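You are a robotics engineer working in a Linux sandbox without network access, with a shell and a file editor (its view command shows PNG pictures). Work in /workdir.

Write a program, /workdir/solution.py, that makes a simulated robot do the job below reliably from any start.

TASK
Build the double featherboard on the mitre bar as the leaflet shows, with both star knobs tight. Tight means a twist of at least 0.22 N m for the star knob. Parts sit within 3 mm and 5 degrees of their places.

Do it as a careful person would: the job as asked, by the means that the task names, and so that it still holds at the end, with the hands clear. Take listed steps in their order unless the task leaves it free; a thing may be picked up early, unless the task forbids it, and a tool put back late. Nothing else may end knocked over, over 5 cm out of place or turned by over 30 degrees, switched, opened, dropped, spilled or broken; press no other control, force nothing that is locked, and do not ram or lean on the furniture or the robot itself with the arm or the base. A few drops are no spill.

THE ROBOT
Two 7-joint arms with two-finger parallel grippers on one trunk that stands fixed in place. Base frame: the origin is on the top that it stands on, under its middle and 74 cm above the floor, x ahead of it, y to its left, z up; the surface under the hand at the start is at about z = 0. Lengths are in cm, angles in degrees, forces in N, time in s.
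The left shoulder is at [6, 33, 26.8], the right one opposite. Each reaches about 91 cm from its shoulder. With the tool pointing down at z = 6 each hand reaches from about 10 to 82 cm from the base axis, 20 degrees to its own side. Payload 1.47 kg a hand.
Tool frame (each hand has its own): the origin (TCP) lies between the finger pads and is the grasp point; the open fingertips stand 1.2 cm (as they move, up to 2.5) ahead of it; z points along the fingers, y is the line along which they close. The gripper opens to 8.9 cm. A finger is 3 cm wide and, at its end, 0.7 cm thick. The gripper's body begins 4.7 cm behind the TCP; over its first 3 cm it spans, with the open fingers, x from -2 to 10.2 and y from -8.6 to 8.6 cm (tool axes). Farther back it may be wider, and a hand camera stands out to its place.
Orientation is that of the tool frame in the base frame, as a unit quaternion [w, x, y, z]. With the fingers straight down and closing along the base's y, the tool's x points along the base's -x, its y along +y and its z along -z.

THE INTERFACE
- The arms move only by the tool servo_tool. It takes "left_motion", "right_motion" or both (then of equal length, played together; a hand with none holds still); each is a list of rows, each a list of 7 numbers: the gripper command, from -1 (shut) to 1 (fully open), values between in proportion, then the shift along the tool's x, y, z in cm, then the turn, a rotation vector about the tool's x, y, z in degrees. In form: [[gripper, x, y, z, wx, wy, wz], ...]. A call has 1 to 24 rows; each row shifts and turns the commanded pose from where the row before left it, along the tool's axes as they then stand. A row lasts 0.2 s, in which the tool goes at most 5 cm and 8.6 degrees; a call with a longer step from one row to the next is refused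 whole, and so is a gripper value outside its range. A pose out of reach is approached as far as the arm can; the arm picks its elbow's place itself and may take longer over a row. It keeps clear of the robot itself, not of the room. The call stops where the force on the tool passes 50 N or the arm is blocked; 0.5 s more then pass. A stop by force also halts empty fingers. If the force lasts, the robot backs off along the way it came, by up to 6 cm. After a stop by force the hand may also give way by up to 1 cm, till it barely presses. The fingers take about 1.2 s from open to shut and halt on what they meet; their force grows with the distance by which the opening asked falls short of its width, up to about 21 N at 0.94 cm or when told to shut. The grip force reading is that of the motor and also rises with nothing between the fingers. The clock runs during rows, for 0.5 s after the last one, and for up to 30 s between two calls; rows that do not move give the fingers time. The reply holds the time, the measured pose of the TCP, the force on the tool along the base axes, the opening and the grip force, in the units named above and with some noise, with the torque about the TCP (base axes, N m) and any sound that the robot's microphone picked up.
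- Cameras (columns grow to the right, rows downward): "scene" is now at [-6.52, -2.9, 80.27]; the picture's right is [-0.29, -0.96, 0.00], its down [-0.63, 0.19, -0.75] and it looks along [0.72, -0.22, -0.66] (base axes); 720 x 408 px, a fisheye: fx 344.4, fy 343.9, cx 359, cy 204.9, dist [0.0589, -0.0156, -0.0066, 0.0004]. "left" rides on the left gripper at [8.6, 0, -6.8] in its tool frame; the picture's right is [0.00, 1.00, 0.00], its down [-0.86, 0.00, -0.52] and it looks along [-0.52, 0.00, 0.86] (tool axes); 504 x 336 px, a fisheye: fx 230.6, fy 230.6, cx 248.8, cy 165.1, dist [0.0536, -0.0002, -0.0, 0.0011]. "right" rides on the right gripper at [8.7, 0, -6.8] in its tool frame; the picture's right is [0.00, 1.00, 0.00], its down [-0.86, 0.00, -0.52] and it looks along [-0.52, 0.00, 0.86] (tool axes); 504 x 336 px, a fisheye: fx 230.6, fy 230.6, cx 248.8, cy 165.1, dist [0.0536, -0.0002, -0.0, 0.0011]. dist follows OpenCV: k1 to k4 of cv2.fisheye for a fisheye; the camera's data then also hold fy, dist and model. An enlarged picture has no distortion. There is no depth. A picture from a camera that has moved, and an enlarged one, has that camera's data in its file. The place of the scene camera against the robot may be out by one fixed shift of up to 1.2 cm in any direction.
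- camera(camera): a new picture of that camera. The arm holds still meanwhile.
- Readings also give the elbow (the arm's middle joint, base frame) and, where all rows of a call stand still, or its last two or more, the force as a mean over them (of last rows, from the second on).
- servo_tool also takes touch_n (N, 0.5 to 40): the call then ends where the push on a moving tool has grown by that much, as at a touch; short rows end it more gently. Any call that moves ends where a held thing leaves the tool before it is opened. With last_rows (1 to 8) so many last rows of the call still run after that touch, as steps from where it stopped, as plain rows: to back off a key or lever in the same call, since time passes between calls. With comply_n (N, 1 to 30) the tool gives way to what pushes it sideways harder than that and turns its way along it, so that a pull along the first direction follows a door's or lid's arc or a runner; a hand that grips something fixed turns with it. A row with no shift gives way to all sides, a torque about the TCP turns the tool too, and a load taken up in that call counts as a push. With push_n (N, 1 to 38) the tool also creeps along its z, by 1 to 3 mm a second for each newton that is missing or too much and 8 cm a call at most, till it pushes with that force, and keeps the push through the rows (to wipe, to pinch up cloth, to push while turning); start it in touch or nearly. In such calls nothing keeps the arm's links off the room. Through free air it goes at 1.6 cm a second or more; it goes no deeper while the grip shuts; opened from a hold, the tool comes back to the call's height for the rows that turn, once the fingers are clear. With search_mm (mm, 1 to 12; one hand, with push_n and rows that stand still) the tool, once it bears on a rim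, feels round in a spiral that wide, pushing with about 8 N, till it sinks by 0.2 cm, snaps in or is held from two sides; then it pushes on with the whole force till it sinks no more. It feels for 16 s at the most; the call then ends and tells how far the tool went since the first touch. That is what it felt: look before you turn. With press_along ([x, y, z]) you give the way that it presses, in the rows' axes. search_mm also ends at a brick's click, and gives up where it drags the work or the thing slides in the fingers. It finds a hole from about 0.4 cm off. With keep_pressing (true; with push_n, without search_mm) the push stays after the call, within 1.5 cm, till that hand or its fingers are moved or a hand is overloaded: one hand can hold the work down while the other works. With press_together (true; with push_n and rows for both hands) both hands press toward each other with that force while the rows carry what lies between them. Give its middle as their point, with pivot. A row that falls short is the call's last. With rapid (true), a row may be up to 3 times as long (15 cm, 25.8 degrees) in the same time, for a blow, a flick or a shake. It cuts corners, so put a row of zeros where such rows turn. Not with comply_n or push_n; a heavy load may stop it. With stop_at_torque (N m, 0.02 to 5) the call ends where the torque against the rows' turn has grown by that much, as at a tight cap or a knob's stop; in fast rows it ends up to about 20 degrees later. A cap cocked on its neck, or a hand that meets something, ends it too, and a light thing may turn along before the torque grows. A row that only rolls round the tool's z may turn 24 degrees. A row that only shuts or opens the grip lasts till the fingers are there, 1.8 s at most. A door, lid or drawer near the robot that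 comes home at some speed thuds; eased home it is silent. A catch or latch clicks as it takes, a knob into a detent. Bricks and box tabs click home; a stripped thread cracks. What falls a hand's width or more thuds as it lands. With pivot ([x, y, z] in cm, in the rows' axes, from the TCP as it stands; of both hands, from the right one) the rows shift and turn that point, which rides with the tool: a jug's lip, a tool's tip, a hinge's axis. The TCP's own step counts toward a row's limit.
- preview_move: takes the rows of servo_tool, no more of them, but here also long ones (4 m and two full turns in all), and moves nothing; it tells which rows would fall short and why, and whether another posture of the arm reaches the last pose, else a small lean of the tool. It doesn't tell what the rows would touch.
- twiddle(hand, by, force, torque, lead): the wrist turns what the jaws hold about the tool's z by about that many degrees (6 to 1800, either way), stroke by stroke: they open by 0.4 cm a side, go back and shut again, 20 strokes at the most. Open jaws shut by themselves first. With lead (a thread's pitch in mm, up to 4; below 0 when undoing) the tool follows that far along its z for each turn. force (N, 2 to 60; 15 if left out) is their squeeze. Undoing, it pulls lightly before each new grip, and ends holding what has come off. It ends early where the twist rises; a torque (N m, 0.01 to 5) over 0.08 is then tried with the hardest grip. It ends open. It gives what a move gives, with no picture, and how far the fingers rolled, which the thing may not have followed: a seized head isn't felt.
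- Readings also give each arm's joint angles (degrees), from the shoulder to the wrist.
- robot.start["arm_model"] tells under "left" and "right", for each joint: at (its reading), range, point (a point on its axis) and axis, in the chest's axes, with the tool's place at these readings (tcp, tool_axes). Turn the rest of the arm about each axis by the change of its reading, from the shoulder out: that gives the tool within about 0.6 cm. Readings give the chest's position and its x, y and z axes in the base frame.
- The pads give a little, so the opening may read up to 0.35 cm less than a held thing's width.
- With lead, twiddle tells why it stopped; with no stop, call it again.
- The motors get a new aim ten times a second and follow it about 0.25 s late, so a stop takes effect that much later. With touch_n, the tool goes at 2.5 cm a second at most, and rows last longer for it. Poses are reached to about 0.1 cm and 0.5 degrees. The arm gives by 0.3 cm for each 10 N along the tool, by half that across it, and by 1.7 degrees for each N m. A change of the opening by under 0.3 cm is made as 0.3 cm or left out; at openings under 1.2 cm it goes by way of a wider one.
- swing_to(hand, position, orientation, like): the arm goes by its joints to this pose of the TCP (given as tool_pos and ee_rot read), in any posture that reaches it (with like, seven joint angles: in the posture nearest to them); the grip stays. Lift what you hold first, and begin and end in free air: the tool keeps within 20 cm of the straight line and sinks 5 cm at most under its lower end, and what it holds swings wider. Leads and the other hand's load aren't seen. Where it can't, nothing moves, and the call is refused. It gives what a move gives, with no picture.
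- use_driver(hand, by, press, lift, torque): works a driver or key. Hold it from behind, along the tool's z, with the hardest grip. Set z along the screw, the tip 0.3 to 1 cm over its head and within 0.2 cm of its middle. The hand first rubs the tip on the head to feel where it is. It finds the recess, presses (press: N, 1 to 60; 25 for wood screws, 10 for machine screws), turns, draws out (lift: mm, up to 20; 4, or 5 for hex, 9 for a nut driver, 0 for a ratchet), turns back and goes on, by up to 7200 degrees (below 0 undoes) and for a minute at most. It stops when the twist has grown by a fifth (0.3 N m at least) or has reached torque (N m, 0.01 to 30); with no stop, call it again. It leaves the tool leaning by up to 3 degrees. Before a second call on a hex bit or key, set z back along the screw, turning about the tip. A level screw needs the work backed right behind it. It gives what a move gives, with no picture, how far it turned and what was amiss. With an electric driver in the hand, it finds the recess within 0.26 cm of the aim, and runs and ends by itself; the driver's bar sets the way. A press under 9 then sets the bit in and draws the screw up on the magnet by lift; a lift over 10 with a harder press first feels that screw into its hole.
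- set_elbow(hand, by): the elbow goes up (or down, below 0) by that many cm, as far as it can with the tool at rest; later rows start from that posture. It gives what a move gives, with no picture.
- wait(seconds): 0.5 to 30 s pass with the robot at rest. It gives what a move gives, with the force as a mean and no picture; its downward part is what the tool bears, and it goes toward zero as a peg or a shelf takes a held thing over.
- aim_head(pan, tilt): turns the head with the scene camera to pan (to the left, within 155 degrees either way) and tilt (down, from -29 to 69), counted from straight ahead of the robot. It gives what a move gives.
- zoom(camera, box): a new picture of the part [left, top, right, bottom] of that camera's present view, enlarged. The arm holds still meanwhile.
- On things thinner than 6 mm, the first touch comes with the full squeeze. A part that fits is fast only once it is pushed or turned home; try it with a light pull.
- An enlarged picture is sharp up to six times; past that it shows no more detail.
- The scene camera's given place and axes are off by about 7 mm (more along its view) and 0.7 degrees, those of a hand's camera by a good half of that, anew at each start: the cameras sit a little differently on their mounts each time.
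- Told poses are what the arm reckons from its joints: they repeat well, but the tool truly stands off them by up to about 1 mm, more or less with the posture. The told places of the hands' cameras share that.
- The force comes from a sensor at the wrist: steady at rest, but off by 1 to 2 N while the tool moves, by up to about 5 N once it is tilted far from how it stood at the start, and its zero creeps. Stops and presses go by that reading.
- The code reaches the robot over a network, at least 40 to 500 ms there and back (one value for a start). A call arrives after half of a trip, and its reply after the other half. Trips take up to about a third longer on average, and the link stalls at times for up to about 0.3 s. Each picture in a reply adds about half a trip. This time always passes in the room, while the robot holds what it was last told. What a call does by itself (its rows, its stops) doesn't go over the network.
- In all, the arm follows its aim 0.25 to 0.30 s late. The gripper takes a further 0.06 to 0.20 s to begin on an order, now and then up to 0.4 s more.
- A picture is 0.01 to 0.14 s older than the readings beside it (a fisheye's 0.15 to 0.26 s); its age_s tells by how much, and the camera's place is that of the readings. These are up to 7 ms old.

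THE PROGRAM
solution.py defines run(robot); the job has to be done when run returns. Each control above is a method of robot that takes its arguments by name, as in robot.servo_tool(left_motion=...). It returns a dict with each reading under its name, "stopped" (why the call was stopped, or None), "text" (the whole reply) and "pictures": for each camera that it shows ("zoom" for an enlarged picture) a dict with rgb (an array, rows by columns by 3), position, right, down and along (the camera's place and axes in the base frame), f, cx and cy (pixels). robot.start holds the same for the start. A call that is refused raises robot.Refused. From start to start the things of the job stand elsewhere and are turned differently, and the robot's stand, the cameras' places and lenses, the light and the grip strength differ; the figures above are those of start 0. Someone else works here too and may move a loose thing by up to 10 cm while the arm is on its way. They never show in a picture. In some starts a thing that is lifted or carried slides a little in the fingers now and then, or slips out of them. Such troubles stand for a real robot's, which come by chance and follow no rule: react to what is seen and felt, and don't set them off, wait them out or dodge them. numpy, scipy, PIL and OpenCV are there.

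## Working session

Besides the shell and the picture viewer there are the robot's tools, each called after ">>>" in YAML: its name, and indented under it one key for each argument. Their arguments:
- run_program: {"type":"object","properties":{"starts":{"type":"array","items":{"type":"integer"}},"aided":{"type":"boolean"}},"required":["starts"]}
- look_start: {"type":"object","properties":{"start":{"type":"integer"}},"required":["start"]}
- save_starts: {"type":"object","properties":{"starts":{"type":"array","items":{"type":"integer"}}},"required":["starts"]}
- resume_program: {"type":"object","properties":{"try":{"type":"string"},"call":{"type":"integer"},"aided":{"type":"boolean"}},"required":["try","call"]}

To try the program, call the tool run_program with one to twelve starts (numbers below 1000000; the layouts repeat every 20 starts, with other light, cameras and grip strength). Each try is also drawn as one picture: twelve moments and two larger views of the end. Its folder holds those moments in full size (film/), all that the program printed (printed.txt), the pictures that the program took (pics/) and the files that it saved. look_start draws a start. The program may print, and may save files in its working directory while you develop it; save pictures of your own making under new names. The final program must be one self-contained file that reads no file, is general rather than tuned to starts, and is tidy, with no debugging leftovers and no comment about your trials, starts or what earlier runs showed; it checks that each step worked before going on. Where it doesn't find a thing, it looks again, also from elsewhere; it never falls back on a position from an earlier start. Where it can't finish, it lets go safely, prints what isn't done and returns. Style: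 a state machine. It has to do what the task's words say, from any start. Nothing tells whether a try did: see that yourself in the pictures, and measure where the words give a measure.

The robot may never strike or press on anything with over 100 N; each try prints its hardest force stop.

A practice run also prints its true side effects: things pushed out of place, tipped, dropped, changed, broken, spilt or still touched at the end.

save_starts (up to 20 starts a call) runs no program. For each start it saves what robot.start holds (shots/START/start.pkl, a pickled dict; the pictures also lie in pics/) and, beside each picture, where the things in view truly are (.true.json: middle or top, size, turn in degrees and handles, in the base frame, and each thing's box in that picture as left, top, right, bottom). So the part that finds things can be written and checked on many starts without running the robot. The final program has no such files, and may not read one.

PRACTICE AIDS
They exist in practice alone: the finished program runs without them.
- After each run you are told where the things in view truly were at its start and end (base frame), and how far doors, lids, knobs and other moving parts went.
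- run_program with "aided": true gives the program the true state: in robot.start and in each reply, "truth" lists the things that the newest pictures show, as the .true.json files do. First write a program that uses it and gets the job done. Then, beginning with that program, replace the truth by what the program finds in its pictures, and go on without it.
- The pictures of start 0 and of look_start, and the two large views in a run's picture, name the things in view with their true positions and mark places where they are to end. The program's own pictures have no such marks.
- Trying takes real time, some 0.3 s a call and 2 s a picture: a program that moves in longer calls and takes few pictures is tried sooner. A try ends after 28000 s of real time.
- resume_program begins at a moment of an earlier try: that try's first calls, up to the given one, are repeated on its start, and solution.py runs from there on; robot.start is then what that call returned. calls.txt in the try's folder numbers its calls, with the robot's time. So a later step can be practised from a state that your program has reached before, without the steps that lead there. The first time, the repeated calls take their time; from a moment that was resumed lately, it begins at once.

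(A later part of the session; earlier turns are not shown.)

```bash
cd /workdir; cat src/3_vision.py
```

```text
# ---------------------------------------------------------------- seeing

def sample(image, uv):
    """The image at the pixel positions uv, of shape (rows, columns, 2); zero outside."""
    return cv2.remap(image, uv.astype(np.float32), None, cv2.INTER_LINEAR)


def edge_field(image, blur, floor):
    """Per pixel, the edge's doubled angle as a vector whose length nears 1 on a clear edge."""
    smooth = cv2.GaussianBlur(image, (0, 0), blur)
    gx = cv2.Sobel(smooth, cv2.CV_32F, 1, 0, scale=0.125)
    gy = cv2.Sobel(smooth, cv2.CV_32F, 0, 1, scale=0.125)
    energy = (gx * gx + gy * gy).sum(2)
    noise = max(floor ** 2, 4.0 * float(np.percentile(energy[::3, ::3], 35)))
    return np.dstack([(gx * gx - gy * gy).sum(2), (2 * gx * gy).sum(2)]) / (energy + noise)[..., None]


def doubled(directions):
    """The doubled angle of the normals of plane directions, as in edge_field."""
    x, y = np.moveaxis(unit(directions), -1, 0)
    return np.stack([y * y - x * x, -2 * x * y], -1)


class View:
    """A picture and the camera that took it; mount corrects the camera's told pose."""

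    def __init__(self, picture, mount=np.eye(4)):
        self.picture = picture
        self.told = frame(np.array([picture[k] for k in ("right", "down", "along")]).T,
                          picture["position"])
        self.pose = self.told @ mount
        self.fields = {}

    @cached_property
    def image(self):
        return np.log(self.picture["rgb"].astype(np.float32) + 15.0)

    @cached_property
    def smooth(self):
        return cv2.GaussianBlur(self.image, (0, 0), 0.9)

    def field(self, place, slack):
        """The edge field, blurred so that it forgives a miss of about slack at that place."""
        blur = max(1.3, round(2 * slack * float(self.scale(place[:3, 3]))) / 2)
        if blur not in self.fields:
            self.fields[blur] = edge_field(self.image, blur, 0.0104 / blur)
        return self.fields[blur]

    def pixels(self, local):
        """Where points, given in the camera's axes, show in the picture."""
        p = self.picture
        if "dist" in p:
            radius = np.maximum(np.hypot(local[..., 0], local[..., 1]), 1e-9)
            angle = np.minimum(np.arctan2(radius, local[..., 2]), 1.5)
            scale = angle * np.polyval([*p["dist"][::-1], 1.0], angle ** 2) / radius
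        else:
            scale = 1.0 / np.maximum(local[..., 2], 1e-3)
        return local[..., :2] * scale[..., None] * (p["f"], p.get("fy", p["f"])) + (p["cx"], p["cy"])

    def project(self, points):
        return self.pixels(apply(inverse(self.pose), points))

    def inside(self, uv, margin=3.0):
        size = np.array(self.picture["rgb"].shape[1::-1])
        return np.all((uv >= margin) & (uv <= size - 1 - margin), axis=-1)

    def scale(self, points):
        """Pixels per cm at these points."""
        return self.picture["f"] / np.linalg.norm(points - self.pose[:3, 3], axis=-1)

    def edges(self, kind, place):
        """A part's edges from here: points of the part, their pixels and their directions."""
        edges = kind.edges(apply(inverse(place), self.pose[:3, 3]))
        uv = self.project(apply(place, edges[:, :3]))
        along = self.project(apply(place, edges[:, :3] + 0.01 * edges[:, 3:])) - uv
        return edges[:, :3], uv, unit(along)


def outline_match(view, kind, place):
    """How well the picture's edges run along those of a part at this place, up to 1."""
    _, uv, along = view.edges(kind, place)
    seen = max(view.inside(uv).sum(), 0.7 * len(uv))
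    return float((sample(view.field(place, 0.04), uv[None])[0] * doubled(along)).sum() / seen)


def tint_match(view, kind, place):
    """How far a part's face stands out from its surround in its own colour, about 1 if clearly."""
    tints = []
    for points in (kind.face, kind.surround):
        uv = view.project(apply(place, points))
        uv = uv[view.inside(uv)]
        if len(uv) < 5:
            return 0.0
        tints.append(np.median(sample(view.smooth, uv[None])[0] @ kind.tint))
    return float(tints[0] - tints[1])


def nearest_edges(view, kind, place, reach):
    """Pairs the part's edges with the picture's within reach: points, pixels, normals, weights."""
    points, uv, along = view.edges(kind, place)
    scale = view.scale(apply(place, points))
    normal = along[:, ::-1] * (1, -1)
    span = max(2.5, reach * float(scale.mean()))
    offsets = np.arange(-np.ceil(span) - 1, np.ceil(span) + 1.25, 0.5)
    line = uv[:, None] + offsets[:, None] * normal[:, None]
    profile = sum(sample(view.smooth, line + side * along[:, None]) for side in (-1.5, 0.0, 1.5))
    slope = np.linalg.norm(profile[:, 2:] - profile[:, :-2], axis=2) / 3
    before, middle, after = slope[:, :-2], slope[:, 1:-1], slope[:, 2:]
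    offsets = offsets[2:-2]
    merit = np.sqrt(middle) * np.exp(-1.5 * (offsets / span) ** 2)
    merit *= (middle >= before) & (middle > after)
    best = np.arange(len(uv)), merit.argmax(1)
    bend = np.minimum(before[best] - 2 * middle[best] + after[best], -1e-9)
    found = offsets[best[1]] + 0.25 * np.clip((before[best] - after[best]) / bend, -1, 1)
    uv = uv + found[:, None] * normal
    weight = np.clip((sample(view.field(place, 0), uv[None])[0] * doubled(along)).sum(1), 0, 1) ** 2
    keep = view.inside(uv, span + 2) & (merit[best] > 0) & (weight > 0.05)
    return points[keep], uv[keep], (normal / scale[:, None])[keep], weight[keep]


def fit(views, kind, start, spread, reaches=(0.3, 0.15, 0.08, 0.05), mount_spread=(0,) * 6):
    """Fits a part's pose to the edges in the views.

    spread tells how far the pose may differ from start in each of its six ways (see
    nudged), mount_spread the same for the camera on its mount. Returns both corrections
    applied: the pose, and the mount's change.
    """
    spreads = np.array([*spread, *mount_spread], float)
    free = spreads > 0

    def poses(values):
        step = np.zeros(12)
        step[free] = values * spreads[free]
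        return nudged(start, step[:6]), pose(step[6:9], step[9:])

    def misses(values, pairs):
        place, change = poses(values)
        return np.concatenate([
            ((view.pixels(apply(inverse(camera @ change) @ place, points)) - uv) * normal).sum(1)
            for view, camera, (points, uv, normal, _) in zip(views, cameras, pairs)])

    cameras = [view.pose for view in views]
    values = np.zeros(free.sum())
    for reach in reaches:
        for _ in range(2):
            pairs = [nearest_edges(view, kind, poses(values)[0], reach) for view in views]
            weight = np.concatenate([pair[3] * 60 / max(len(pair[3]), 60) for pair in pairs])
            for _ in range(3):
                miss = misses(values, pairs)
                slopes = np.column_stack([(misses(values + 1e-3 * way, pairs) - miss) / 1e-3
                                          for way in np.eye(len(values))])
                trust = weight / (1 + (3 * miss / reach) ** 2) ** 2 / (0.4 * reach) ** 2
                values = values - np.linalg.solve(
                    (slopes.T * trust) @ slopes + np.eye(len(values)),
                    (slopes.T * trust) @ miss + values)
            for view, camera in zip(views, cameras):
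                view.pose = camera @ poses(values)[1]
    return poses(values)


def spot(view, kind, z, box, least=0.4):
    """Likely poses of a part that lies level at height z within box (x0, y0, x1, y1)."""
    cell = 0.14 if kind.long else 0.1
    half = int((kind.radius + 1.2) / cell)
    xs = np.arange(box[0] - half * cell, box[2] + (half + 1) * cell, cell)
    ys = np.arange(box[1] - half * cell, box[3] + (half + 1) * cell, cell)
    top = kind.face[0, 2]
    plane = np.stack([*np.meshgrid(xs, ys), np.full((len(ys), len(xs)), z + top)], -1)
    uv = view.project(plane)
    seen = cv2.erode(view.inside(uv).astype(np.uint8), np.ones((7, 7), np.uint8)) > 0
    if seen.sum() < 100:
        return []
    shrink = float(np.median(view.scale(plane[seen]))) * cell
    flat = sample(cv2.GaussianBlur(view.image, (0, 0), max(0.3, 0.4 * shrink)), uv)
    flat[~seen] = flat[seen].mean(0)
    edges = edge_field(flat, 1.0, 0.02) * seen[..., None]
    tint = flat @ np.array(kind.tint, np.float32)
    rim = kind.top[np.abs(kind.top[:, 2] - top) < 0.2]

    def stamp(points, values, turn):
        patch = np.zeros((2 * half + 1, 2 * half + 1, np.shape(values)[-1]), np.float32)
        column, row = (np.round(apply(turn, points)[:, :2] / cell).astype(int) + half).T
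        np.add.at(patch, (row, column), np.asarray(values) / len(points))
        return patch

    best = np.full((len(ys) - 2 * half, len(xs) - 2 * half), -9.0, np.float32)
    best_yaw = np.zeros_like(best)
    for yaw in np.arange(0, max(kind.period, 1), min(10.0, 20.0 / kind.radius)):
        turn = level(0, 0, 0, yaw)
        lines = stamp(rim[:, :3], doubled(apply(turn, rim[:, 3:])[:, :2]), turn)
        contrast = stamp(kind.face, [1.0], turn) - stamp(kind.surround, [1.0], turn)
        score = cv2.matchTemplate(edges, lines, cv2.TM_CCORR)
        score += 0.5 * np.clip(cv2.matchTemplate(tint, contrast, cv2.TM_CCORR), -0.6, 0.6)
        better = score > best
        best[better], best_yaw[better] = score[better], yaw
    places = []
    while len(places) < 4 and best.max() > least:
        row, column = np.unravel_index(best.argmax(), best.shape)
        places.append(level(xs[column + half], ys[row + half], z, best_yaw[row, column]))
        cv2.circle(best, (int(column), int(row)), int(1.2 / cell), -9.0, -1)
    return places


def box_round(place, margin):
    x, y = place[:2, 3]
    return x - margin, y - margin, x + margin, y + margin


def box_corners(box):
    return np.array([(x, y, BOARD_TOP + 1.0) for x in box[::2] for y in box[1::2]])


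@dataclass(eq=False)
class Sighting:
    kind: Kind
    place: np.ndarray
    match: float
    tint: float = 0.0

    @property
    def middle(self):
        return apply(self.place, self.kind.middle)

    @property
    def flat(self):
        return tilt_of(self.place) < 1

    @property
    def stand(self):
        """Outlines of what the part is laid out on, if it lies at the height for that."""
        laid_out = self.flat and abs(self.place[2, 3] - BOARD_TOP - self.kind.rests[0]) < 0.15
        return [apply(self.place, outline[:, :3]) for outline in self.kind.stand if laid_out]

    @property
    def merit(self):
        usual = 0.1 * (self.flat and not self.kind.long) + 0.06 * bool(self.stand)
        return self.match + 0.5 * min(self.tint, 1.0) + usual

    def agrees_with(self, other):
        return (self.kind is other.kind and np.linalg.norm(self.middle - other.middle) < 0.6
                and abs(tilt_of(self.place) - tilt_of(other.place)) < 10)


def seem_apart(view, one, other):
    """How far apart two parts show in a view, in cm."""
    middles = np.array([one.middle, other.middle])
    return float(np.linalg.norm(np.diff(view.project(middles), axis=0)) / view.scale(middles).mean())


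def sightings(view, kind, box, heights, slack=0.1):
    """The parts of a kind that lie in box at one of the heights, the best first.

    slack is how far their height may seem to be off in this view.
    """
    found = []
    for z in heights:
        for place in spot(view, kind, z, box):
            tint = tint_match(view, kind, place)
            if tint > 0.15:
                spread = (0.5, 0.5, slack, 0, 0, 3.0 if kind.period else 0)
                place = fit([view], kind, place, spread, (0.3, 0.15, 0.08))[0]
                found.append(Sighting(kind, place, outline_match(view, kind, place), tint))
    return sorted((one for one in found if one.match > 0.55), key=lambda one: -one.merit)


def best_fit(view, kind, place, spread, slack):
    """The best fit of a part that may stand off place by about slack, to any side."""
    places = [fit([view], kind, shifted(place, (x, y, 0)), spread, (0.15, 0.08, 0.05, 0.04))[0]
              for x, y in product(np.arange(-slack, slack + 0.1, 0.2), repeat=2)]
    return max((Sighting(kind, place, outline_match(view, kind, place)) for place in places),
               key=lambda one: one.match)


def aligned(view, kind, place, reach):
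    """The part shifted level, by up to about reach, to where its edges match best."""
    middle = apply(place, kind.middle)
    ray, scale = middle - view.pose[:3, 3], float(view.scale(middle))
    steps = np.linspace(-reach, reach, 25)
    shifts = np.stack(np.meshgrid(steps, steps), -1).reshape(-1, 2)
    _, uv, along = view.edges(kind, place)
    some = slice(None, None, max(1, len(uv) // 100))
    field = sample(view.field(place, max(reach / 17, 0.03)), uv[some] + scale * shifts[:, None])
    scores = (field * doubled(along[some])).sum(2).mean(1)
    across = view.pose[:3, :2] @ shifts[scores.argmax()]
    return Sighting(kind, shifted(place, across - ray * across[2] / ray[2]), scores.max())


def strays(view, kind, box, height, floor_under):
    """Like sightings, but for parts that have fallen to about that height and may lie tilted."""
    found = []
    eye = view.pose[:3, 3]
    for lead in spot(view, kind, height, box, least=0.3):
        tint = tint_match(view, kind, lead)
        if tint < 0.4 and height == BOARD_TOP:
            continue
        ray = apply(lead, kind.middle + kind.height / 2 * UP) - eye
        guesses = []
        for turn in resting_turns(kind, lead) if tint > 0.4 else [level(0, 0, 0, yaw_of(lead))]:
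            lying = min(floor_under(eye + ray), height) - kind.lowest(turn)
            z = height - 0.3 if height > STUD_TIP - 0.1 else lying
            middle = eye + ray * (z + apply(turn, kind.middle)[2] - eye[2]) / ray[2]
            guesses.append(aligned(view, kind, shifted(turn, middle - apply(turn, kind.middle)), 1.2))
        for guess in sorted(guesses, key=lambda guess: -guess.match)[:6]:
            place = resting_place([view], kind, guess.place)
            if not kind.long or place[:3, 2] @ unit(ray) < -0.3:    # edge on, any straight line matches
                found.append(Sighting(kind, place, outline_match(view, kind, place), tint))
    return [one for one in found if one.match > (0.55 if one.flat and one.tint > 0.4 else 0.7)]


def resting_turns(kind, lead):
    """The ways in which a fallen part may be turned; a long one about as lead shows it."""
    if kind.long:
        return [level(0, 0, 0, yaw_of(lead)) @ pose(turn=(pitch, roll, 0))
                for pitch in (-24, -16, -8, 0, 8, 16, 24) for roll in range(-45, 46, 15)]
    return [level(0, 0, 0, yaw) @ pose(turn=(0, tilt, 0)) for tilt in kind.tilts
            for yaw in np.arange(0, 360 if tilt % 180 else max(kind.period, 1), 15)]


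def distinct(view, found):
    """The best of each group of sightings that show the same thing."""
    best = []
    for one in sorted(found, key=lambda one: -one.merit):
        if all(seem_apart(view, one, other) > min(one.kind.radius, other.kind.radius, 4.0)
               for other in best):
            best.append(one)
    return best


def likeliest(found, place):
    """Of the sightings that are about as good as the best, the one nearest to place."""
    best = max(one.merit for one in found)
    return min((one for one in found if one.merit > best - 0.15), key=lambda one: apart(one.place, place))


def zoom_box(lens, camera, points):
    """The part of a camera's wide view that holds the points; lens is any such view."""
    uv = lens.pixels(apply(inverse(camera), points))
    size = np.array(lens.picture["rgb"].shape[1::-1])
    low = np.clip(uv.min(0), 0, size - 30)
    high = np.clip(uv.max(0), low + 30, size)
    return [int(value) for value in (*low, *high)]


def mount_from(views, bars):
    """The camera mount's correction and the bar's pose that agree best with single-view fits."""
    def poses(values):
        return pose(values[:3], values[3:6]), level(*values[6:8], BOARD_TOP, values[8])

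    def misses(values):
        mount, bar = poses(values)
        return np.concatenate([0.05 * values[:6]] + [
            (apply(inverse(view.told @ mount) @ bar, BAR.hull[::8])
             - apply(inverse(view.pose) @ seen, BAR.hull[::8])).ravel()
            for view, seen in zip(views, bars)])

    start = [0] * 6 + [*bars[0][:2, 3], yaw_of(bars[0])]
    return poses(least_squares(misses, start, loss="soft_l1", f_scale=0.05).x)


def resting_heights(kind):
    return {BOARD_TOP + kind.rests[0], *FLOORS}


def resting_place(views, kind, guess):
    """A loose part's pose; if it is nearly level and at a usual height, the last view settles it."""
    spin = 2.0 if kind.period else 0
    sway = 1.0 if tilt_of(guess) < 1 else 4.0
    free = fit(views, kind, guess, (0.3, 0.3, 0.3, sway, sway, max(spin, sway - 1)))[0]
    rest = min(resting_heights(kind), key=lambda z: abs(z - free[2, 3]))
    if tilt_of(free) > (1.5 if kind.long else 10) or abs(free[2, 3] - rest) > 0.35:
        return free
    flat = level(*free[:2, 3], rest, yaw_of(free))
    return fit(views[-1:], kind, flat, (0.2, 0.2, 0, 0, 0, spin), (0.2, 0.1, 0.05))[0]


def close_place(far, near, part):
    """Where a part lies that was sighted in the far view, which tells its height and tilt poorly."""
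    kind, eye = part.kind, far.pose[:3, 3]
    turn = level(0, 0, 0, yaw_of(part.place))
    guesses = [part]
    for z in resting_heights(kind):
        middle = eye + (part.middle - eye) * (z + kind.middle[2] - eye[2]) / (part.middle[2] - eye[2])
        guess = Sighting(kind, shifted(turn, middle - apply(turn, kind.middle)), 0.0)
        if abs(middle[2] - part.middle[2]) < 2.0 and not guess.agrees_with(part):
            guesses.append(guess)
    places = [resting_place([far, near], kind, guess.place) for guess in guesses]
    return max((Sighting(kind, place, outline_match(near, kind, place)) for place in places),
               key=lambda one: one.merit)


def fitted_place(view, kind, place, slack):
    """How a part shows that should be at this place on the stack; a knob may be turned and higher."""
    if kind is KNOB:
        guesses = [aligned(view, kind, place @ level(0, 0, z, yaw), max(slack, 0.25))
                   for z in (0, 0.25, 0.5, 0.75) for yaw in range(0, 60, 5)]
        place = max(guesses, key=lambda guess: guess.match).place
        slack = 0.0
    return best_fit(view, kind, place, (0.08, 0.08, 0.05, 0, 0, 2 if kind.period else 0), slack)


def held_place(view, kind, grip, way, slack):
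    """Where a part sits in the fingers, though it may have swung from grip or slid along way.

    All poses are in the tool's frame here. One view does not tell depth well, so the part
    may have shifted along the tool's x by about slack only.
    """
    edges = kind.edges(apply(inverse(grip), view.pose[:3, 3]))
    edges = edges[::max(1, len(edges) // 150)]
    field = view.field(grip, 0.03)
    slides = np.outer(sorted(np.arange(-2.0, 2.01, 0.04), key=abs), way)
    to_camera = inverse(view.pose)
    guesses = []
    for swing in (0, -2, 2, -4, 4, -7, 7, -10, 10, -14, 14, -20, 20, -28, 28):
        swung = turned_about(apply(grip, kind.middle), (0, swing, 0)) @ grip
        local = apply(to_camera, apply(swung, edges[:, :3])[None] + slides[:, None])
        uv = view.pixels(local)
        along = view.pixels(local + 0.01 * edges[:, 3:] @ (to_camera @ swung)[:3, :3].T) - uv
        score = (sample(field, uv) * doubled(along)).sum(2).mean(1)
        guesses.append((score.max(), shifted(swung, slides[score.argmax()])))
    starts = [grip] + [start for _, start in sorted(guesses, key=lambda guess: -guess[0])[:3]]
    spread = (slack, 0.1, 0.1, 1.0, 1.0, 1.0 if kind.period else 0)
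    places = [fit([view], kind, start, spread, (0.12, 0.07, 0.04))[0] for start in starts]
    matches = [outline_match(view, kind, place) for place in places]
    best = 0 if matches[0] > max(matches) - 0.06 else int(np.argmax(matches))
    return Sighting(kind, places[best], matches[best])
```

```bash
cd /workdir; cat dev/show.sh dev/build.sh dev/f_one.py dev/fslip2.py dev/tail.py; ls runs/051_start7514; awk 'NR>0' runs/051_start7514/log.txt | tail -60 | cut -c1-260
```

```text
#!/bin/bash
# compact log of a run
d=$(ls -d /workdir/runs/$1* | head -1)
grep -v "resting <.*\[[-0-9.]*\]$\|studs <\| held <\| sunk \|> carry\|> grasp\|> lower\|> enter\|> approach\|> verify\|> recover\|> choose\|calibrated" $d/log.txt | sed "s/{'fallen': True}/F/; s/-0\.0 /0 /g; s/ 0\.0 / 0 /g; s/|0\.0 /|0 /g" | cut -c1-${2:-170}
#!/bin/bash
# build.sh            -> clean solution.py
# build.sh dev [run/job_N.pkl|-] [faults.py] -> with logging tail, resume state and faults
cd /workdir; cat src/[0-9]_*.py > solution.py; cp solution.py dev/sol.py
[ -n "$1" ] && cat dev/tail.py >> solution.py
if [ -n "$2" ] && [ "$2" != "-" ]; then python3 -c "
import sys,zlib,base64,re
print('_RESUME=(%s,%r)'%(re.search(r'job_(\d+)',sys.argv[1]).group(1),base64.b64encode(zlib.compress(open(sys.argv[1],'rb').read())).decode()))" "$2" >> solution.py; fi
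[ -n "$3" ] && cat "$3" >> solution.py
python3 -m py_compile solution.py && python3 -m pyflakes dev/sol.py 2>/dev/null; true

_STOP_AT=[None]
def _one(j):
    if _STOP_AT[0] is None: _STOP_AT[0]=len(j.bench.fitted)+1
    return j.finish if len(j.bench.fitted)>=_STOP_AT[0] else None
_FAULTS['choose']=_one

# release a long part on the move, d cm short of its place
_DONE=set(); _RNG=[None]; _STOP_ODD=False
def _truth(j):
    r=j.arm.robot.camera(camera='scene')
    return [(t['name'][:6],t['centre'],t['yaw'],t['tilt']) for t in r['truth'] if t['name']==j.kind.name]
def _slip(j):
    if _RNG[0] is None:
        _RNG[0]=np.random.default_rng(int(j.arms[0].lens.picture['rgb'].astype(int).sum())%100000)
        _DONE.update(set(range(9))-set(_RNG[0].choice(9,3,replace=False,p=np.array([1,2,2,1,1,2,2,2,2])/15).tolist()))
    if len(j.bench.fitted) in _DONE: return
    _DONE.add(len(j.bench.fitted)); arm=j.arm; d=_RNG[0].uniform(0,9.0)
    low_way,height=j.bench.route(j.part,arm.bar@j.step.place)
    j.convey(shifted(arm.aim,1.5*UP),3.0)
    if np.linalg.norm(low_way)>3:
        j.lift_to(LOW_CARRY,6.0); j.convey(shifted(arm.aim,low_way),8.0)
    j.lift_to(height,8.0)
    goal=j.tool_over(height); way=goal[:3,3]-arm.aim[:3,3]; u=unit(way)
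    d=min(d,max(np.linalg.norm(way)-4,0))
    for w in arm.way_to(shifted(goal,-(d+4)*u)): j.convey(w,10.0)
    step=np.r_[2.0*u@arm.aim[:3,:3],0,0,0]; g=2*(j.kind.width+1.5)/FULL_OPENING-1
    rows=[[-1.0,*step]]*2+[[g,*(step*min(d/2,1))]]+[[g,0,0,0,0,0,0]]*6
    arm.call('servo_tool',**{arm.side+'_motion':[[float(v) for v in r] for r in rows]}); arm.aim=arm.tool; arm.command=g
    j.part.place=j.held()
    arm.move(shifted(arm.aim,4*UP),6.0); arm.jaws(0.0)
    t=_truth(j); _print('DROP %.1f'%d,t); _note('DROP',d,str(t))
    if _STOP_ODD and t and 40<t[0][3]<(140 if j.kind is STRAP else 181): return j.finish
    j.check_hold()
_FAULTS['carry']=_slip


# ======== DEV ONLY
import pickle as _pk, io as _io, zlib as _z, base64 as _b64, time as _time
def _fmt(x):
    if isinstance(x,np.ndarray) and x.shape==(4,4):
        r=turn_of(x) if x[2,2]>-0.3 else turn_of(pose(turn=(0,180,0))@x)
        return '<%.2f %.2f %.2f|%.1f %.1f %.1f>'%(*x[:3,3],*r)
    if isinstance(x,Sighting): return '%s%s m%.2f t%.2f'%(x.kind.name[:6]+'~'*(_KINDS.index(x.kind)>6),_fmt(x.place),x.match,x.tint)
    if isinstance(x,(float,np.floating)): return '%.2f'%x
    if isinstance(x,(list,tuple,np.ndarray)): return '['+' '.join(_fmt(v) for v in x)+']'
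    return str(x).replace('\n',' | ')
_LOG=open('log.txt','w'); _STATE=[]; _N=[0]; _J=[None]; _print=print
def _note(*things):
    j=_J[0]
    _print('  #%d'%_N[0],*[_fmt(t) for t in things],file=_LOG,flush=True)
    _STATE.append((_N[0],[(t.kind.name,t.place,t.match) if isinstance(t,Sighting) else _fmt(t) if isinstance(t,list) else t for t in things],{a.side:(a.mount,a.camera,a.bar) for a in j.arms},j.arm and j.arm.side))
    _pk.dump(_STATE,open('state.pkl','wb'))
Job.note=lambda self,*t:_note(*t)
def print(*a,**k):
    _print('#%d'%_N[0],*a,file=_LOG,flush=True)
    if not str(a[0]).endswith('fitted'): _print(*[str(x)[:110] for x in a])
_KINDS=[BAR,WALNUT,MAPLE,STRAP,SPACER,WASHER,KNOB,WALNUT.forms[1],MAPLE.forms[1]]
def _enc(o):
    if isinstance(o,Kind): return ('@k',_KINDS.index(o))
    if isinstance(o,_Spy): return ('@r',)
    if isinstance(o,np.ndarray): return ('@z',o.shape) if o.size>20000 else ('@a',o.tolist())
    if isinstance(o,(np.floating,np.integer)): return o.item()
    if isinstance(o,dict): return ('@d',[(_enc(k),_enc(v)) for k,v in o.items() if k not in('truth','image','smooth','field','setbacks')])
    if isinstance(o,(list,tuple)): return [_enc(v) for v in o]
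    if isinstance(o,Arm) and _enc.seen.get(id(o)): return ('@arm',o.side)
    if type(o).__name__ in ('Job','Arm','Head','Bench','View','Step','Sighting','Grasp'):
        _enc.seen[id(o)]=1; return ('@o',type(o).__name__,_enc(o.__dict__))
    return o
def _dec(o,robot,arms):
    if isinstance(o,list): return [_dec(v,robot,arms) for v in o]
    if not isinstance(o,tuple): return o
    if o[0]=='@k': return _KINDS[o[1]]
    if o[0]=='@r': return robot
    if o[0]=='@z': return np.zeros(o[1],np.uint8)
    if o[0]=='@a': return np.array(o[1])
    if o[0]=='@d': return {_dec(k,robot,arms):_dec(v,robot,arms) for k,v in o[1]}
    if o[0]=='@arm': return arms[o[1]]
    x=object.__new__(globals()[o[1]]); x.__dict__.update(_dec(o[2],robot,arms))
    if o[1]=='Arm': arms[x.side]=x
    return x
def _wrap(owner,name,after):
    f=getattr(owner,name) if owner else globals()[name]
    def g(*a,**k):
        r=f(*a,**k); after(r,*a,**k); return r
    g.__name__=name
    if owner: setattr(owner,name,g)
    else: globals()[name]=g
_wrap(Bench,'loose_in',lambda r,*a,**k:_note('loose',k or '',r))
_wrap(Bench,'grasp_for',lambda r,*a:_note('grasp_for',r.tool,r.opening) if r and tilt_of(r.tool)<178 else None)
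_wrap(Bench,'rest_for',lambda r,*a:_note('rest_for',r))
_wrap(None,'resting_place',lambda r,v,kind,g:_note('resting',r,[outline_match(x,kind,r) for x in v]))
_wrap(None,'fitted_place',lambda r,v,kind,p,sl:_note('verify',inverse(p)@r.place,r.match,'absent:',[_fp(v,s.kind,_J[0].arm.bar@s.place).match for s in _J[0].bench.todo[1:2]]))
_fp=lambda v,k,p,f=fitted_place.__closure__:[c.cell_contents for c in f if getattr(c.cell_contents,'__name__','')=='fitted_place'][0](v,k,p,0)
_wrap(None,'held_place',lambda r,v,kind,*a:_note('held',_J[0].grip,shifted(r.place,-_J[0].sight_error),r.match,kind.name[:6],'ref' if a[-1]>0.05 else ''))
_wrap(Job,'sees_studs',lambda r,j,st:_note('studs',j.arm.bar,r,st,_M[0]))
_M=[0]
_wrap(None,'best_fit',lambda r,*a:_M.__setitem__(0,r.match))
_wrap(Job,'sink_to',lambda r,j,*a:_note('sunk',j.held()[2,3],'seat',BOARD_TOP+j.step.seat,r,j.arm.value('ft_force')))
_wrap(Job,'calibrate',lambda r,j:_note('calibrated',j.arm.bar,j.arm.mount))
_wrap(Job,'tighten',lambda r,j:_note('tight',j.turned))
def _state(name):
    f=getattr(Job,name)
    def g(self):
        if name=='choose':
            _enc.seen={}; _pk.dump(_enc(self),open('job_%d.pkl'%_N[0],'wb'))
        _print('#%d'%_N[0],'>',name,self.bench.todo and self.kind.name if name=='choose' else '',file=_LOG,flush=True)
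        hook=_FAULTS.get(name)
        return (hook and hook(self)) or f(self)
    g.__name__=name; setattr(Job,name,g)
for _n in 'find_bar survey choose search approach grasp carry enter miss sight_stud lower start_thread tighten verify push_out turn_over set_down recover finish give_up'.split(): _state(_n)
class _Spy:
    def __init__(s,r): s._r=r; s.start=r.start; s.Refused=r.Refused; s.elbow=0; s.f=open('trace.txt','w')
    def __getattr__(s,n):
        def f(**k):
            r=getattr(s._r,n)(**k); _N[0]+=1
            if 'left_elbow' in r:
                h=k.get('hand') or ('left' if 'left_motion' in k else 'right')
                s.elbow=max(s.elbow,r['left_elbow'][1]) if _N[0]>8 else 0
                _print(_N[0],n,h,r['t'],r[h+'_tool_pos'],'F',r[h+'_ft_force'],'T',r[h+'_wrist_torque'],'w',r[h+'_gripper_width'],'e',r[h+'_elbow'][1],'j4',r[h+'_joint angles'][3],'j7',r[h+'_joint angles'][6],'g',r[h+'_finger_force'],(r['stopped'] or '')[:160],[l[:200] for l in r['text'].split('\n') if not l.startswith(('t:','left_','right_','chest','head pan','stopped')) and 'joints allow' not in l] or '',file=s.f,flush=True)
            else: _print(_N[0],n,k,file=s.f,flush=True)
            if 'truth' in r and n=='zoom': _print('   truth',[(t['name'],t['centre'],t['yaw'],t['tilt']) for t in r['truth'] if 'board' not in t['name']],file=s.f,flush=True)
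            return r
        return f
_FAULTS={}; _RESUME=None
def run(robot):
    s=_Spy(robot)
    if _RESUME:
        _N[0]=_RESUME[0]; j=_dec(_pk.loads(_z.decompress(_b64.b64decode(_RESUME[1]))),s,{}); Job.find_bar=Job.choose
        for a in j.arms: a.__dict__.setdefault('bumps',0)
        j.setbacks=(Setback,s.Refused)
        j.bench.__dict__.update({k:v for k,v in Bench().__dict__.items() if k not in j.bench.__dict__})
    else: j=Job(s)
    _J[0]=j; j.run(); print('max left elbow y',s.elbow)
calls.txt
film
film.png
job_111.pkl
job_143.pkl
job_173.pkl
job_189.pkl
job_196.pkl
job_47.pkl
job_78.pkl
log.txt
pics
printed.txt
solution.py
state.pkl
trace.txt
  #196 resting <41.73 16.66 3.28|-45.5 82.7 44.5> [0.80]
  #196 resting <41.58 16.82 3.23|-37.6 84.9 37.2> [0.74]
  #196 resting <42.85 18.44 3.15|94.7 51.7 -91.3> [0.66]
  #196 resting <43.14 18.48 3.30|99.6 43.9 -98.7> [0.68]
  #196 resting <43.31 16.88 3.19|-109.4 33.8 106.2> [0.68]
  #196 resting <41.43 18.10 3.24|26.3 88.9 -25.6> [0.67]
  #196 resting <28.87 -2.99 3.28|-70.5 70.3 68.7> [0.41]
  #196 resting <29.09 0.19 3.23|69.3 68.9 -69.6> [0.37]
  #196 resting <29.52 0.42 3.27|79.1 62.4 -79.0> [0.30]
  #196 resting <30.44 -1.03 3.23|128.5 1.2 -124.9> [0.42]
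  #196 resting <29.62 0.41 3.22|89.7 52.4 -90.8> [0.38]
  #196 resting <27.94 -2.03 3.25|-0.1 90.9 0.1> [0.31]
  #196 resting <41.73 16.69 3.21|-45.7 83.4 44.0> [0.80]
  #196 resting <41.59 16.85 3.18|-37.2 84.5 37.1> [0.74]
  #196 resting <42.98 18.62 3.23|92.5 50.9 -92.3> [0.70]
  #196 resting <43.32 18.64 3.25|100.2 41.4 -101.4> [0.59]
  #196 resting <43.30 16.93 3.09|-108.2 33.1 107.7> [0.69]
  #196 resting <41.41 18.16 3.16|26.5 87.0 -26.5> [0.68]
  #196 loose {'fallen': True} [spacer<41.73 16.66 3.28|-45.5 82.7 44.5> m0.80 t0.77]
#196 > choose spacer
  #200 studs <28.52 -12.88 2.00|0.0 0.0 0.1> True [-4.50 4.50] 0.81
#200 > approach 
  #200 grasp_for <41.70 16.61 4.87|-10.0 -18.3 -57.0> 4.20
  #204 loose  [spacer<42.33 17.54 2.00|0.0 0.0 0.0> m0.56 t0.78]
  #204 resting <41.75 16.55 3.07|-45.9 83.4 44.2> [0.76]
  #204 resting <43.22 16.97 3.07|-104.8 32.7 109.0> [0.90]
  #204 resting <41.44 18.25 3.14|31.5 85.9 -25.6> [0.92]
  #204 resting <41.43 16.74 3.14|-36.6 86.3 35.5> [0.67]
  #204 resting <41.47 18.30 3.06|29.4 84.9 -30.5> [0.90]
  #204 resting <42.94 18.51 3.18|92.6 52.7 -90.2> [0.61]
  #204 resting <41.75 16.55 3.08|-45.9 83.4 44.2> [0.76]
  #204 resting <41.43 16.73 3.15|-37.1 87.3 35.4> [0.67]
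  #204 resting <42.68 18.36 3.28|88.9 53.0 -90.2> [0.58]
  #204 resting <43.22 16.96 3.10|-104.9 31.8 108.2> [0.89]
  #204 resting <42.96 18.24 3.25|102.0 41.9 -100.3> [0.57]
  #204 resting <41.47 18.30 3.06|29.4 84.9 -30.5> [0.90]
  #204 loose {'fallen': True} [spacer<41.47 18.30 3.06|29.4 84.9 -30.5> m0.90 t0.78]
  #204 grasp_for <41.42 18.34 4.87|6.7 -19.2 38.0> 4.20
  #210 resting <41.45 18.23 3.24|28.7 86.2 -29.3> [0.93 0.98]
  #210 resting <42.97 18.73 0.00|0.0 0.0 -38.4> [0.50 -0.07]
  #210 resting <42.44 17.45 2.00|0.0 0.0 -38.4> [0.37 0.41]
#210 > grasp 
  #210 grasp_for <41.40 18.27 4.87|6.5 -19.3 36.7> 4.20
#213 the spacer has to be stood up
#213 > set_down 
  #213 rest_for <43.15 16.64 4.70|78.8 21.1 -131.1>
#217 the left arm fell short: stopped in row 15 (left hand): the arm was blocked; the commanded pose is now the measured one
#217 > recover 
#219 > set_down 
  #219 rest_for <43.15 16.64 4.70|78.8 21.1 -131.1>
#221 the left arm fell short: stopped in row 3 (left hand): the arm was blocked; the commanded pose is now the measured one
#221 > recover 
#223 > set_down 
  #223 rest_for <43.15 16.64 4.70|78.8 21.1 -131.1>
#225 the left arm fell short: stopped in row 2 (left hand): the arm was blocked (forearm on something outside); the commanded pose is now the measured one
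#225 > give_up 
#227 > set_down 
  #227 rest_for <43.15 16.64 4.70|78.8 21.1 -131.1>
#238 not done: spacer, maple comb, clamp strap, thick washer, thick washer, star knob, star knob
#238 max left elbow y 38.12
```

```bash
cd /workdir; cat dev/util.py dev/t_ho.py dev/ed.py; sed -n 160,200p runs/051_start7514/calls.txt | cut -c1-250
```

```text
import json,glob,sys,numpy as np,cv2
from PIL import Image
sys.path.insert(0,'/workdir/dev')
from sol import *
np.set_printoptions(precision=3,suppress=True,linewidth=160)
def load(f):
    f=f[:-4] if f.endswith('.png') else f
    d=json.load(open(f+'.json')); d['rgb']=np.array(Image.open(f+'.png').convert('RGB')); return d
def draw(view,items,sc=1.0,crop=False,gain=1.0):
    im=cv2.resize(np.clip(view.picture['rgb']*gain,0,255).astype(np.uint8),None,fx=sc,fy=sc,interpolation=cv2.INTER_CUBIC)
    for kind,place in items:
        _,uv,_=view.edges(kind,place)
        for u in (uv+.5)*sc-.5:
            if 0<=u[0]<im.shape[1]-1 and 0<=u[1]<im.shape[0]-1: cv2.circle(im,(int(u[0]*16),int(u[1]*16)),10,(0,255,0),-1,cv2.LINE_AA,4)
    return im
def sheet(ims,cols,out='/workdir/pics/a.png'):
    h=max(i.shape[0] for i in ims); w=max(i.shape[1] for i in ims); W=np.zeros((h*((len(ims)+cols-1)//cols),w*cols,3),np.uint8)
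    for k,i in enumerate(ims): W[(k//cols)*h:(k//cols)*h+i.shape[0],(k%cols)*w:(k%cols)*w+i.shape[1]]=i
    Image.fromarray(W).save(out)
def P(p): return np.r_[p[:3,3],turn_of(p)]
import pickle,re
class Run:
    def __init__(s,name):
        s.R=glob.glob('/workdir/runs/'+name+'*')[0]+'/'
        calls=[int(l.split()[0]) for l in open(s.R+'trace.txt') if re.match(r'\d+ zoom',l)]
        files=sorted(glob.glob(s.R+'pics/*_zoom.png'),key=lambda f:int(f.split('/')[-1].split('_')[0]))
        s.file=dict(zip(calls,files[-len(calls):])); s.S=pickle.load(open(s.R+'state.pkl','rb'))
        s.side={int(l.split()[0]):re.search(r"'camera': '(\w+)'",l).group(1) for l in open(s.R+'trace.txt') if re.match(r'\d+ zoom',l)}
    def arm(s,n):
        side=s.side[n]; c=[a[side] for m,_,a,_ in s.S if a[side][2] is not None and m<=n] or [a[side] for m,_,a,_ in s.S if a[side][2] is not None]
        return c[-1]
    def view(s,n): return View(load(s.file[n]),s.arm(n)[0] if s.side[n]!='scene' else np.eye(4))
    def tool(s,n): return s.view(n).told@inverse(s.arm(n)[1])
    def notes(s,key): return [(n,th) for n,th,_,_ in s.S if th[0]==key]
from util import *
import pickle,types
st=pickle.load(open(glob.glob('/workdir/shots/*/start.pkl')[0],'rb'))
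rob=types.SimpleNamespace(start=st)
A={s:Arm(rob,s) for s in('left','right')}
for y0 in (-13,-3,7):
  for hy in (0,y0):
    for side in A:
        a=A[side]; out=[]
        park=a.posture(pointing_down((35.5,y0+27*a.outward,24),-90*a.outward))
        comb=np.array([(x,hy+y,z) for x in np.arange(37,43.1,1) for y in(-1.6,0,1.6) for z in np.arange(19,41.1,1)])
        for z in (26,34):
          for back in (8,12):
            t=a.facing((40,hy,z),5.6); q=a.posture(t@pose((0,0,-back))); q0=a.posture(t)
            if q is None or q0 is None: out.append(None); continue
            path=[a.chain(park+(q-park)*s) for s in np.linspace(0,1,40)]
            out.append((round(min(hand_clearance(p,7.6,comb) for p,_ in path),1),round(max(a.outward*e[1] for _,e in path))))
        print(y0,hy,side,out)

def sub(path, pairs):
    path='/workdir/src/'+path
    s=open(path).read()
    for a,b in pairs:
        assert s.count(a)==1,(a,s.count(a))
        s=s.replace(a,b)
    open(path,'w').write(s)
def between(path,a,b,new):
    path='/workdir/src/'+path
    s=open(path).read(); assert s.count(a)==1,a; i=s.index(a); j=s.index(b,i); open(path,'w').write(s[:i]+new+s[j:])
160 269.6 s servo_tool
161 270.6 s servo_tool
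162 273.1 s servo_tool
163 274.6 s servo_tool
164 276.1 s servo_tool
165 276.3 s camera
166 277.7 s servo_tool
167 279.4 s servo_tool
168 280.8 s servo_tool
169 282.9 s servo_tool
170 284.0 s servo_tool
171 285.1 s servo_tool
172 285.3 s zoom
173 285.8 s zoom
174 287.1 s servo_tool
175 290.9 s swing_to
176 294.7 s swing_to
177 295.8 s servo_tool
178 296.9 s servo_tool
179 297.1 s zoom
180 298.8 s servo_tool
181 300.0 s swing_to
182 301.1 s servo_tool
183 301.3 s zoom
184 301.9 s zoom
185 306.8 s swing_to
186 308.0 s aim_head
187 308.2 s camera
188 308.4 s zoom
189 308.7 s zoom
190 322.3 s swing_to
191 323.5 s servo_tool
192 323.6 s zoom
193 329.4 s swing_to
194 333.1 s swing_to
195 334.3 s servo_tool
196 334.4 s zoom
197 337.8 s swing_to
198 338.9 s servo_tool
199 340.0 s servo_tool
200 340.2 s zoom
```

```bash
cd /workdir; grep -v "truth" runs/051_start7514/trace.txt | awk '$1>=200' | cut -c1-330; cat runs/051_start7514/printed.txt; cat dev/wall.py | head -40
```

```text
200 zoom {'camera': 'left', 'box': [216, 79, 283, 246]}
201 servo_tool left 341.8 [28.5, -12.93, 19.94] F [-0.4, -0.1, -0.6] T [0.03, -0.06, 0.0] w 8.87 e 24.11 j4 110.4 j7 -25.8 g 0.0  
202 swing_to left 344.2 [41.01, 15.71, 20.02] F [-0.1, -0.3, 0.0] T [0.04, -0.03, 0.02] w 8.87 e 28.58 j4 136.9 j7 -84.5 g 0.0  
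203 servo_tool left 345.3 [41.03, 15.63, 20.01] F [0.0, -0.3, 0.0] T [0.03, -0.01, 0.02] w 8.87 e 28.58 j4 136.8 j7 -84.3 g 0.2  
204 zoom {'camera': 'left', 'box': [215, 54, 284, 121]}
205 swing_to left 351.4 [40.45, 19.06, 19.96] F [-0.7, 0.3, -0.6] T [-0.05, -0.13, 0.02] w 8.87 e 26.2 j4 154.3 j7 131.0 g 0.0  
206 servo_tool left 353.1 [40.46, 19.06, 19.96] F [-0.9, 0.2, -0.4] T [-0.04, -0.15, 0.03] w 4.21 e 26.2 j4 154.3 j7 131.0 g 0.1  
207 servo_tool left 354.2 [40.38, 19.14, 15.01] F [-0.5, 0.6, -0.4] T [-0.11, -0.08, 0.0] w 4.21 e 27.0 j4 158.1 j7 127.8 g 0.0  
208 servo_tool left 357.8 [40.45, 19.13, 8.16] F [-0.5, 0.4, -0.2] T [-0.06, -0.07, 0.01] w 4.21 e 29.09 j4 160.2 j7 120.3 g 0.1  
209 servo_tool left 358.9 [40.45, 19.13, 8.16] F [-0.6, 0.2, -0.2] T [-0.04, -0.08, 0.02] w 4.21 e 29.09 j4 160.2 j7 120.4 g 0.1  
210 zoom {'camera': 'left', 'box': [218, 153, 279, 223]}
211 servo_tool left 360.4 [40.39, 18.97, 8.16] F [-0.3, 0.3, -0.4] T [-0.05, -0.06, 0.0] w 4.21 e 29.08 j4 160.4 j7 122.4 g 0.2  
212 servo_tool left 362.9 [41.35, 18.3, 4.79] F [-0.7, 0.3, -0.4] T [-0.05, -0.11, 0.02] w 4.21 e 30.6 j4 157.9 j7 119.3 g 0.1  
213 servo_tool left 364.4 [41.35, 18.3, 4.83] F [-0.4, 0.2, 0.4] T [-0.07, -0.11, 0.01] w 2.41 e 30.51 j4 158.0 j7 119.5 g 25.7  
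214 servo_tool left 366.4 [41.34, 18.32, 6.8] F [-0.7, 0.5, -1.2] T [-0.1, -0.14, 0.0] w 2.41 e 29.81 j4 158.7 j7 123.7 g 25.0  
215 servo_tool left 368.4 [41.31, 18.35, 20.03] F [-0.5, 0.4, -0.6] T [-0.06, -0.08, 0.0] w 2.41 e 26.57 j4 152.5 j7 134.4 g 25.6  
216 servo_tool left 371.5 [41.36, 18.32, 20.0] F [-0.2, 0.6, -0.4] T [-0.08, -0.01, 0.03] w 2.41 e 31.41 j4 132.0 j7 56.7 g 24.9  
217 servo_tool left 375.8 [42.98, 15.97, 19.86] F [-1.0, 1.1, -0.7] T [-0.13, -0.16, -0.06] w 2.41 e 37.0 j4 173.3 j7 -3.3 g 24.6 stopped in row 15 (left hand): the arm was blocked; the commanded pose is now the measured one ['the left forearm leant on something, up to 73 N', 'hardest press of base, trunk or arm so far: 58 N', '
218 servo_tool left 377.2 [42.96, 15.97, 19.84] F [-1.2, 1.0, -0.6] T [-0.11, -0.17, -0.04] w 2.41 e 37.11 j4 173.4 j7 -3.3 g 24.9  ['hardest press of base, trunk or arm so far: 58 N', 'stops so far: 1']
219 servo_tool left 378.9 [42.96, 15.97, 19.84] F [-1.0, 1.1, -0.6] T [-0.12, -0.16, -0.06] w 2.41 e 37.11 j4 173.4 j7 -3.3 g 25.7  ['hardest press of base, trunk or arm so far: 58 N', 'stops so far: 1']
220 servo_tool left 380.9 [42.93, 15.97, 21.91] F [-0.8, 0.9, -0.8] T [-0.12, -0.16, -0.05] w 2.41 e 37.59 j4 172.4 j7 -5.2 g 25.0  ['hardest press of base, trunk or arm so far: 58 N', 'stops so far: 1']
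221 servo_tool left 382.2 [43.08, 16.18, 21.48] F [-0.8, 1.0, -0.7] T [-0.12, -0.15, -0.05] w 2.41 e 38.12 j4 173.4 j7 -6.5 g 24.7 stopped in row 3 (left hand): the arm was blocked; the commanded pose is now the measured one ['the left forearm leant on something, up to 66 N', 'hardest press of base, trunk or arm so far: 58 N', '
222 servo_tool left 383.6 [43.09, 16.19, 21.5] F [-0.8, 1.1, -0.6] T [-0.12, -0.13, -0.07] w 2.41 e 38.12 j4 173.4 j7 -6.5 g 25.4  ['the left forearm leant on something, up to 11 N', 'hardest press of base, trunk or arm so far: 58 N', 'stops so far: 2']
223 servo_tool left 385.3 [43.09, 16.19, 21.5] F [-1.0, 1.0, -0.7] T [-0.11, -0.16, -0.04] w 2.41 e 38.12 j4 173.4 j7 -6.5 g 25.1  ['the left forearm leant on something, up to 10 N', 'hardest press of base, trunk or arm so far: 58 N', 'stops so far: 2']
224 servo_tool left 387.0 [42.92, 16.0, 21.66] F [-0.9, 1.1, -1.0] T [-0.14, -0.18, -0.05] w 2.41 e 38.1 j4 173.2 j7 -6.8 g 24.6 stopped in row 3 (left hand): the arm was blocked (forearm on something outside); the commanded pose is now the measured one ['the left forearm leant on something, up to 46 N', 'hardest press of base, 
225 servo_tool left 388.1 [42.95, 16.05, 21.71] F [-0.8, 0.9, -0.6] T [-0.1, -0.12, -0.05] w 2.41 e 38.1 j4 173.1 j7 -7.0 g 24.7 stopped in row 2 (left hand): the arm was blocked (forearm on something outside); the commanded pose is now the measured one ['the left forearm leant on something, up to 37 N', 'hardest press of base, 
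226 servo_tool left 389.5 [42.95, 16.05, 21.7] F [-1.0, 1.0, -0.9] T [-0.12, -0.18, -0.04] w 2.41 e 38.1 j4 173.2 j7 -6.9 g 24.7  ['the left forearm leant on something, up to 9 N', 'hardest press of base, trunk or arm so far: 58 N', 'stops so far: 4']
227 servo_tool left 391.2 [42.95, 16.05, 21.7] F [-0.9, 0.9, -0.9] T [-0.11, -0.17, -0.04] w 2.41 e 38.1 j4 173.2 j7 -6.9 g 25.6  ['hardest press of base, trunk or arm so far: 58 N', 'stops so far: 4']
228 servo_tool left 394.4 [43.04, 14.83, 23.14] F [-1.1, 1.1, -0.9] T [-0.13, -0.2, -0.04] w 2.41 e 37.2 j4 171.1 j7 -5.8 g 24.9 stopped in row 4 (left hand): the arm was blocked (forearm on something outside); the commanded pose is now the measured one ['the left forearm leant on something, up to 58 N', 'hardest press of base, 
229 servo_tool left 395.7 [43.24, 15.61, 22.39] F [-0.9, 1.1, -0.7] T [-0.12, -0.15, -0.05] w 2.41 e 38.0 j4 173.1 j7 -8.0 g 24.7 stopped in row 2 (left hand): the arm was blocked; the commanded pose is now the measured one ['the left forearm leant on something, up to 116 N', 'hardest press of base, trunk or arm so far: 89 N', '
230 servo_tool left 397.1 [43.24, 15.61, 22.37] F [-0.7, 1.1, -0.8] T [-0.13, -0.14, -0.06] w 2.41 e 38.0 j4 173.1 j7 -8.0 g 25.1  ['hardest press of base, trunk or arm so far: 89 N', 'stops so far: 6']
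231 servo_tool left 398.8 [43.24, 15.61, 22.37] F [-1.0, 0.9, -0.8] T [-0.12, -0.16, -0.03] w 2.41 e 38.0 j4 173.1 j7 -8.0 g 25.3  ['hardest press of base, trunk or arm so far: 89 N', 'stops so far: 6']
232 servo_tool left 404.3 [43.18, 15.68, 12.9] F [-1.0, 1.0, -0.6] T [-0.1, -0.14, -0.04] w 2.41 e 28.9 j4 173.1 j7 7.6 g 24.4  ['hardest press of base, trunk or arm so far: 89 N', 'stops so far: 6']
233 servo_tool left 409.4 [43.11, 15.66, 4.85] F [-1.1, 0.8, 0.5] T [-0.12, -0.15, -0.04] w 2.41 e 20.71 j4 165.6 j7 14.7 g 25.5 stopped in row 22 (left hand): the force on the tool changed by as much as was asked; the commanded pose now lies on the row's line, as far along as the tool go ['hardest press of base, trunk or arm so
234 servo_tool left 410.8 [43.11, 15.67, 4.84] F [-0.8, 0.8, -0.6] T [-0.09, -0.14, -0.02] w 3.65 e 20.62 j4 165.6 j7 14.7 g 0.0  ['hardest press of base, trunk or arm so far: 89 N', 'stops so far: 6']
235 servo_tool left 412.3 [41.21, 16.5, 6.31] F [-0.9, 0.8, -0.7] T [-0.1, -0.17, -0.03] w 3.65 e 21.61 j4 170.5 j7 13.8 g 0.1  ['hardest press of base, trunk or arm so far: 89 N', 'stops so far: 6']
236 servo_tool left 414.8 [41.27, 16.48, 16.03] F [-1.1, 0.8, -0.8] T [-0.11, -0.19, -0.03] w 3.65 e 34.09 j4 178.3 j7 1.1 g 0.1  ['hardest press of base, trunk or arm so far: 89 N', 'stops so far: 6']
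237 servo_tool left 417.2 [41.15, 15.08, 19.77] F [-1.0, 1.2, -0.7] T [-0.14, -0.17, -0.07] w 3.65 e 37.22 j4 176.9 j7 -6.0 g 0.0 stopped in row 2 (left hand): the arm was blocked (forearm on something outside); the commanded pose is now the measured one ['the left forearm leant on something, up to 62 N', 'hardest press of base,
238 swing_to left 420.3 [35.36, 13.91, 23.97] F [0.1, 0.0, 0.0] T [-0.01, 0.01, 0.01] w 3.65 e 26.29 j4 137.1 j7 103.3 g 0.0  ['hardest press of base, trunk or arm so far: 89 N', 'stops so far: 7']
the walnut comb slipped in the fingers or out of them
DROP 2.9 [('spacer', [28.5, -17.4, 5.6], -90.0, 0), ('spacer', [42.3, 17.5, 3.2], -127.0, 90)]
the spacer slipped in the fingers or out of them
the spacer is no longer where it was
the spacer has to be stood up
the left arm fell short: stopped in row 15 (left hand): the arm was blocked; the commanded pose is now the mea
the left arm fell short: stopped in row 3 (left hand): the arm was blocked; the commanded pose is now the meas
the left arm fell short: stopped in row 2 (left hand): the arm was blocked (forearm on something outside); the
not done: spacer, maple comb, clamp strap, thick washer, thick washer, star knob, star knob
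max left elbow y 38.12
import json,numpy as np,cv2,sys,glob
from PIL import Image
ims=[]
for s in (14,0):
    f=sorted(glob.glob(f'runs/008_start{s}/pics/*_scene.png'))[-1]; d=json.load(open(f[:-3]+'json')); im=np.array(Image.open(f).convert('RGB'))
    xs=np.arange(100,-30,-.3); ys=np.arange(100,-60,-.3); X,Y=np.meshgrid(xs,ys,indexing='ij')
    v=(np.stack([X,Y,0*X],-1)-d['position'])@np.array([d['right'],d['down'],d['along']]).T
    r=np.hypot(v[...,0],v[...,1]); th=np.arctan2(r,v[...,2]); k=d['dist']; td=th*(1+k[0]*th**2+k[1]*th**4+k[2]*th**6+k[3]*th**8)
    o=cv2.remap(im,(d['cx']+d['f']*td*v[...,0]/r).astype('f'),(d['cy']+d['fy']*td*v[...,1]/r).astype('f'),cv2.INTER_LINEAR)
    for y in range(-40,100,20):
        j=int((100-y)/.3); cv2.line(o,(j,0),(j,430),(0,255,0),1); cv2.putText(o,str(y),(j,12),0,.4,(255,255,0))
    ims.append(o)
Image.fromarray(np.hstack(ims)).save('pics/a.png')
```

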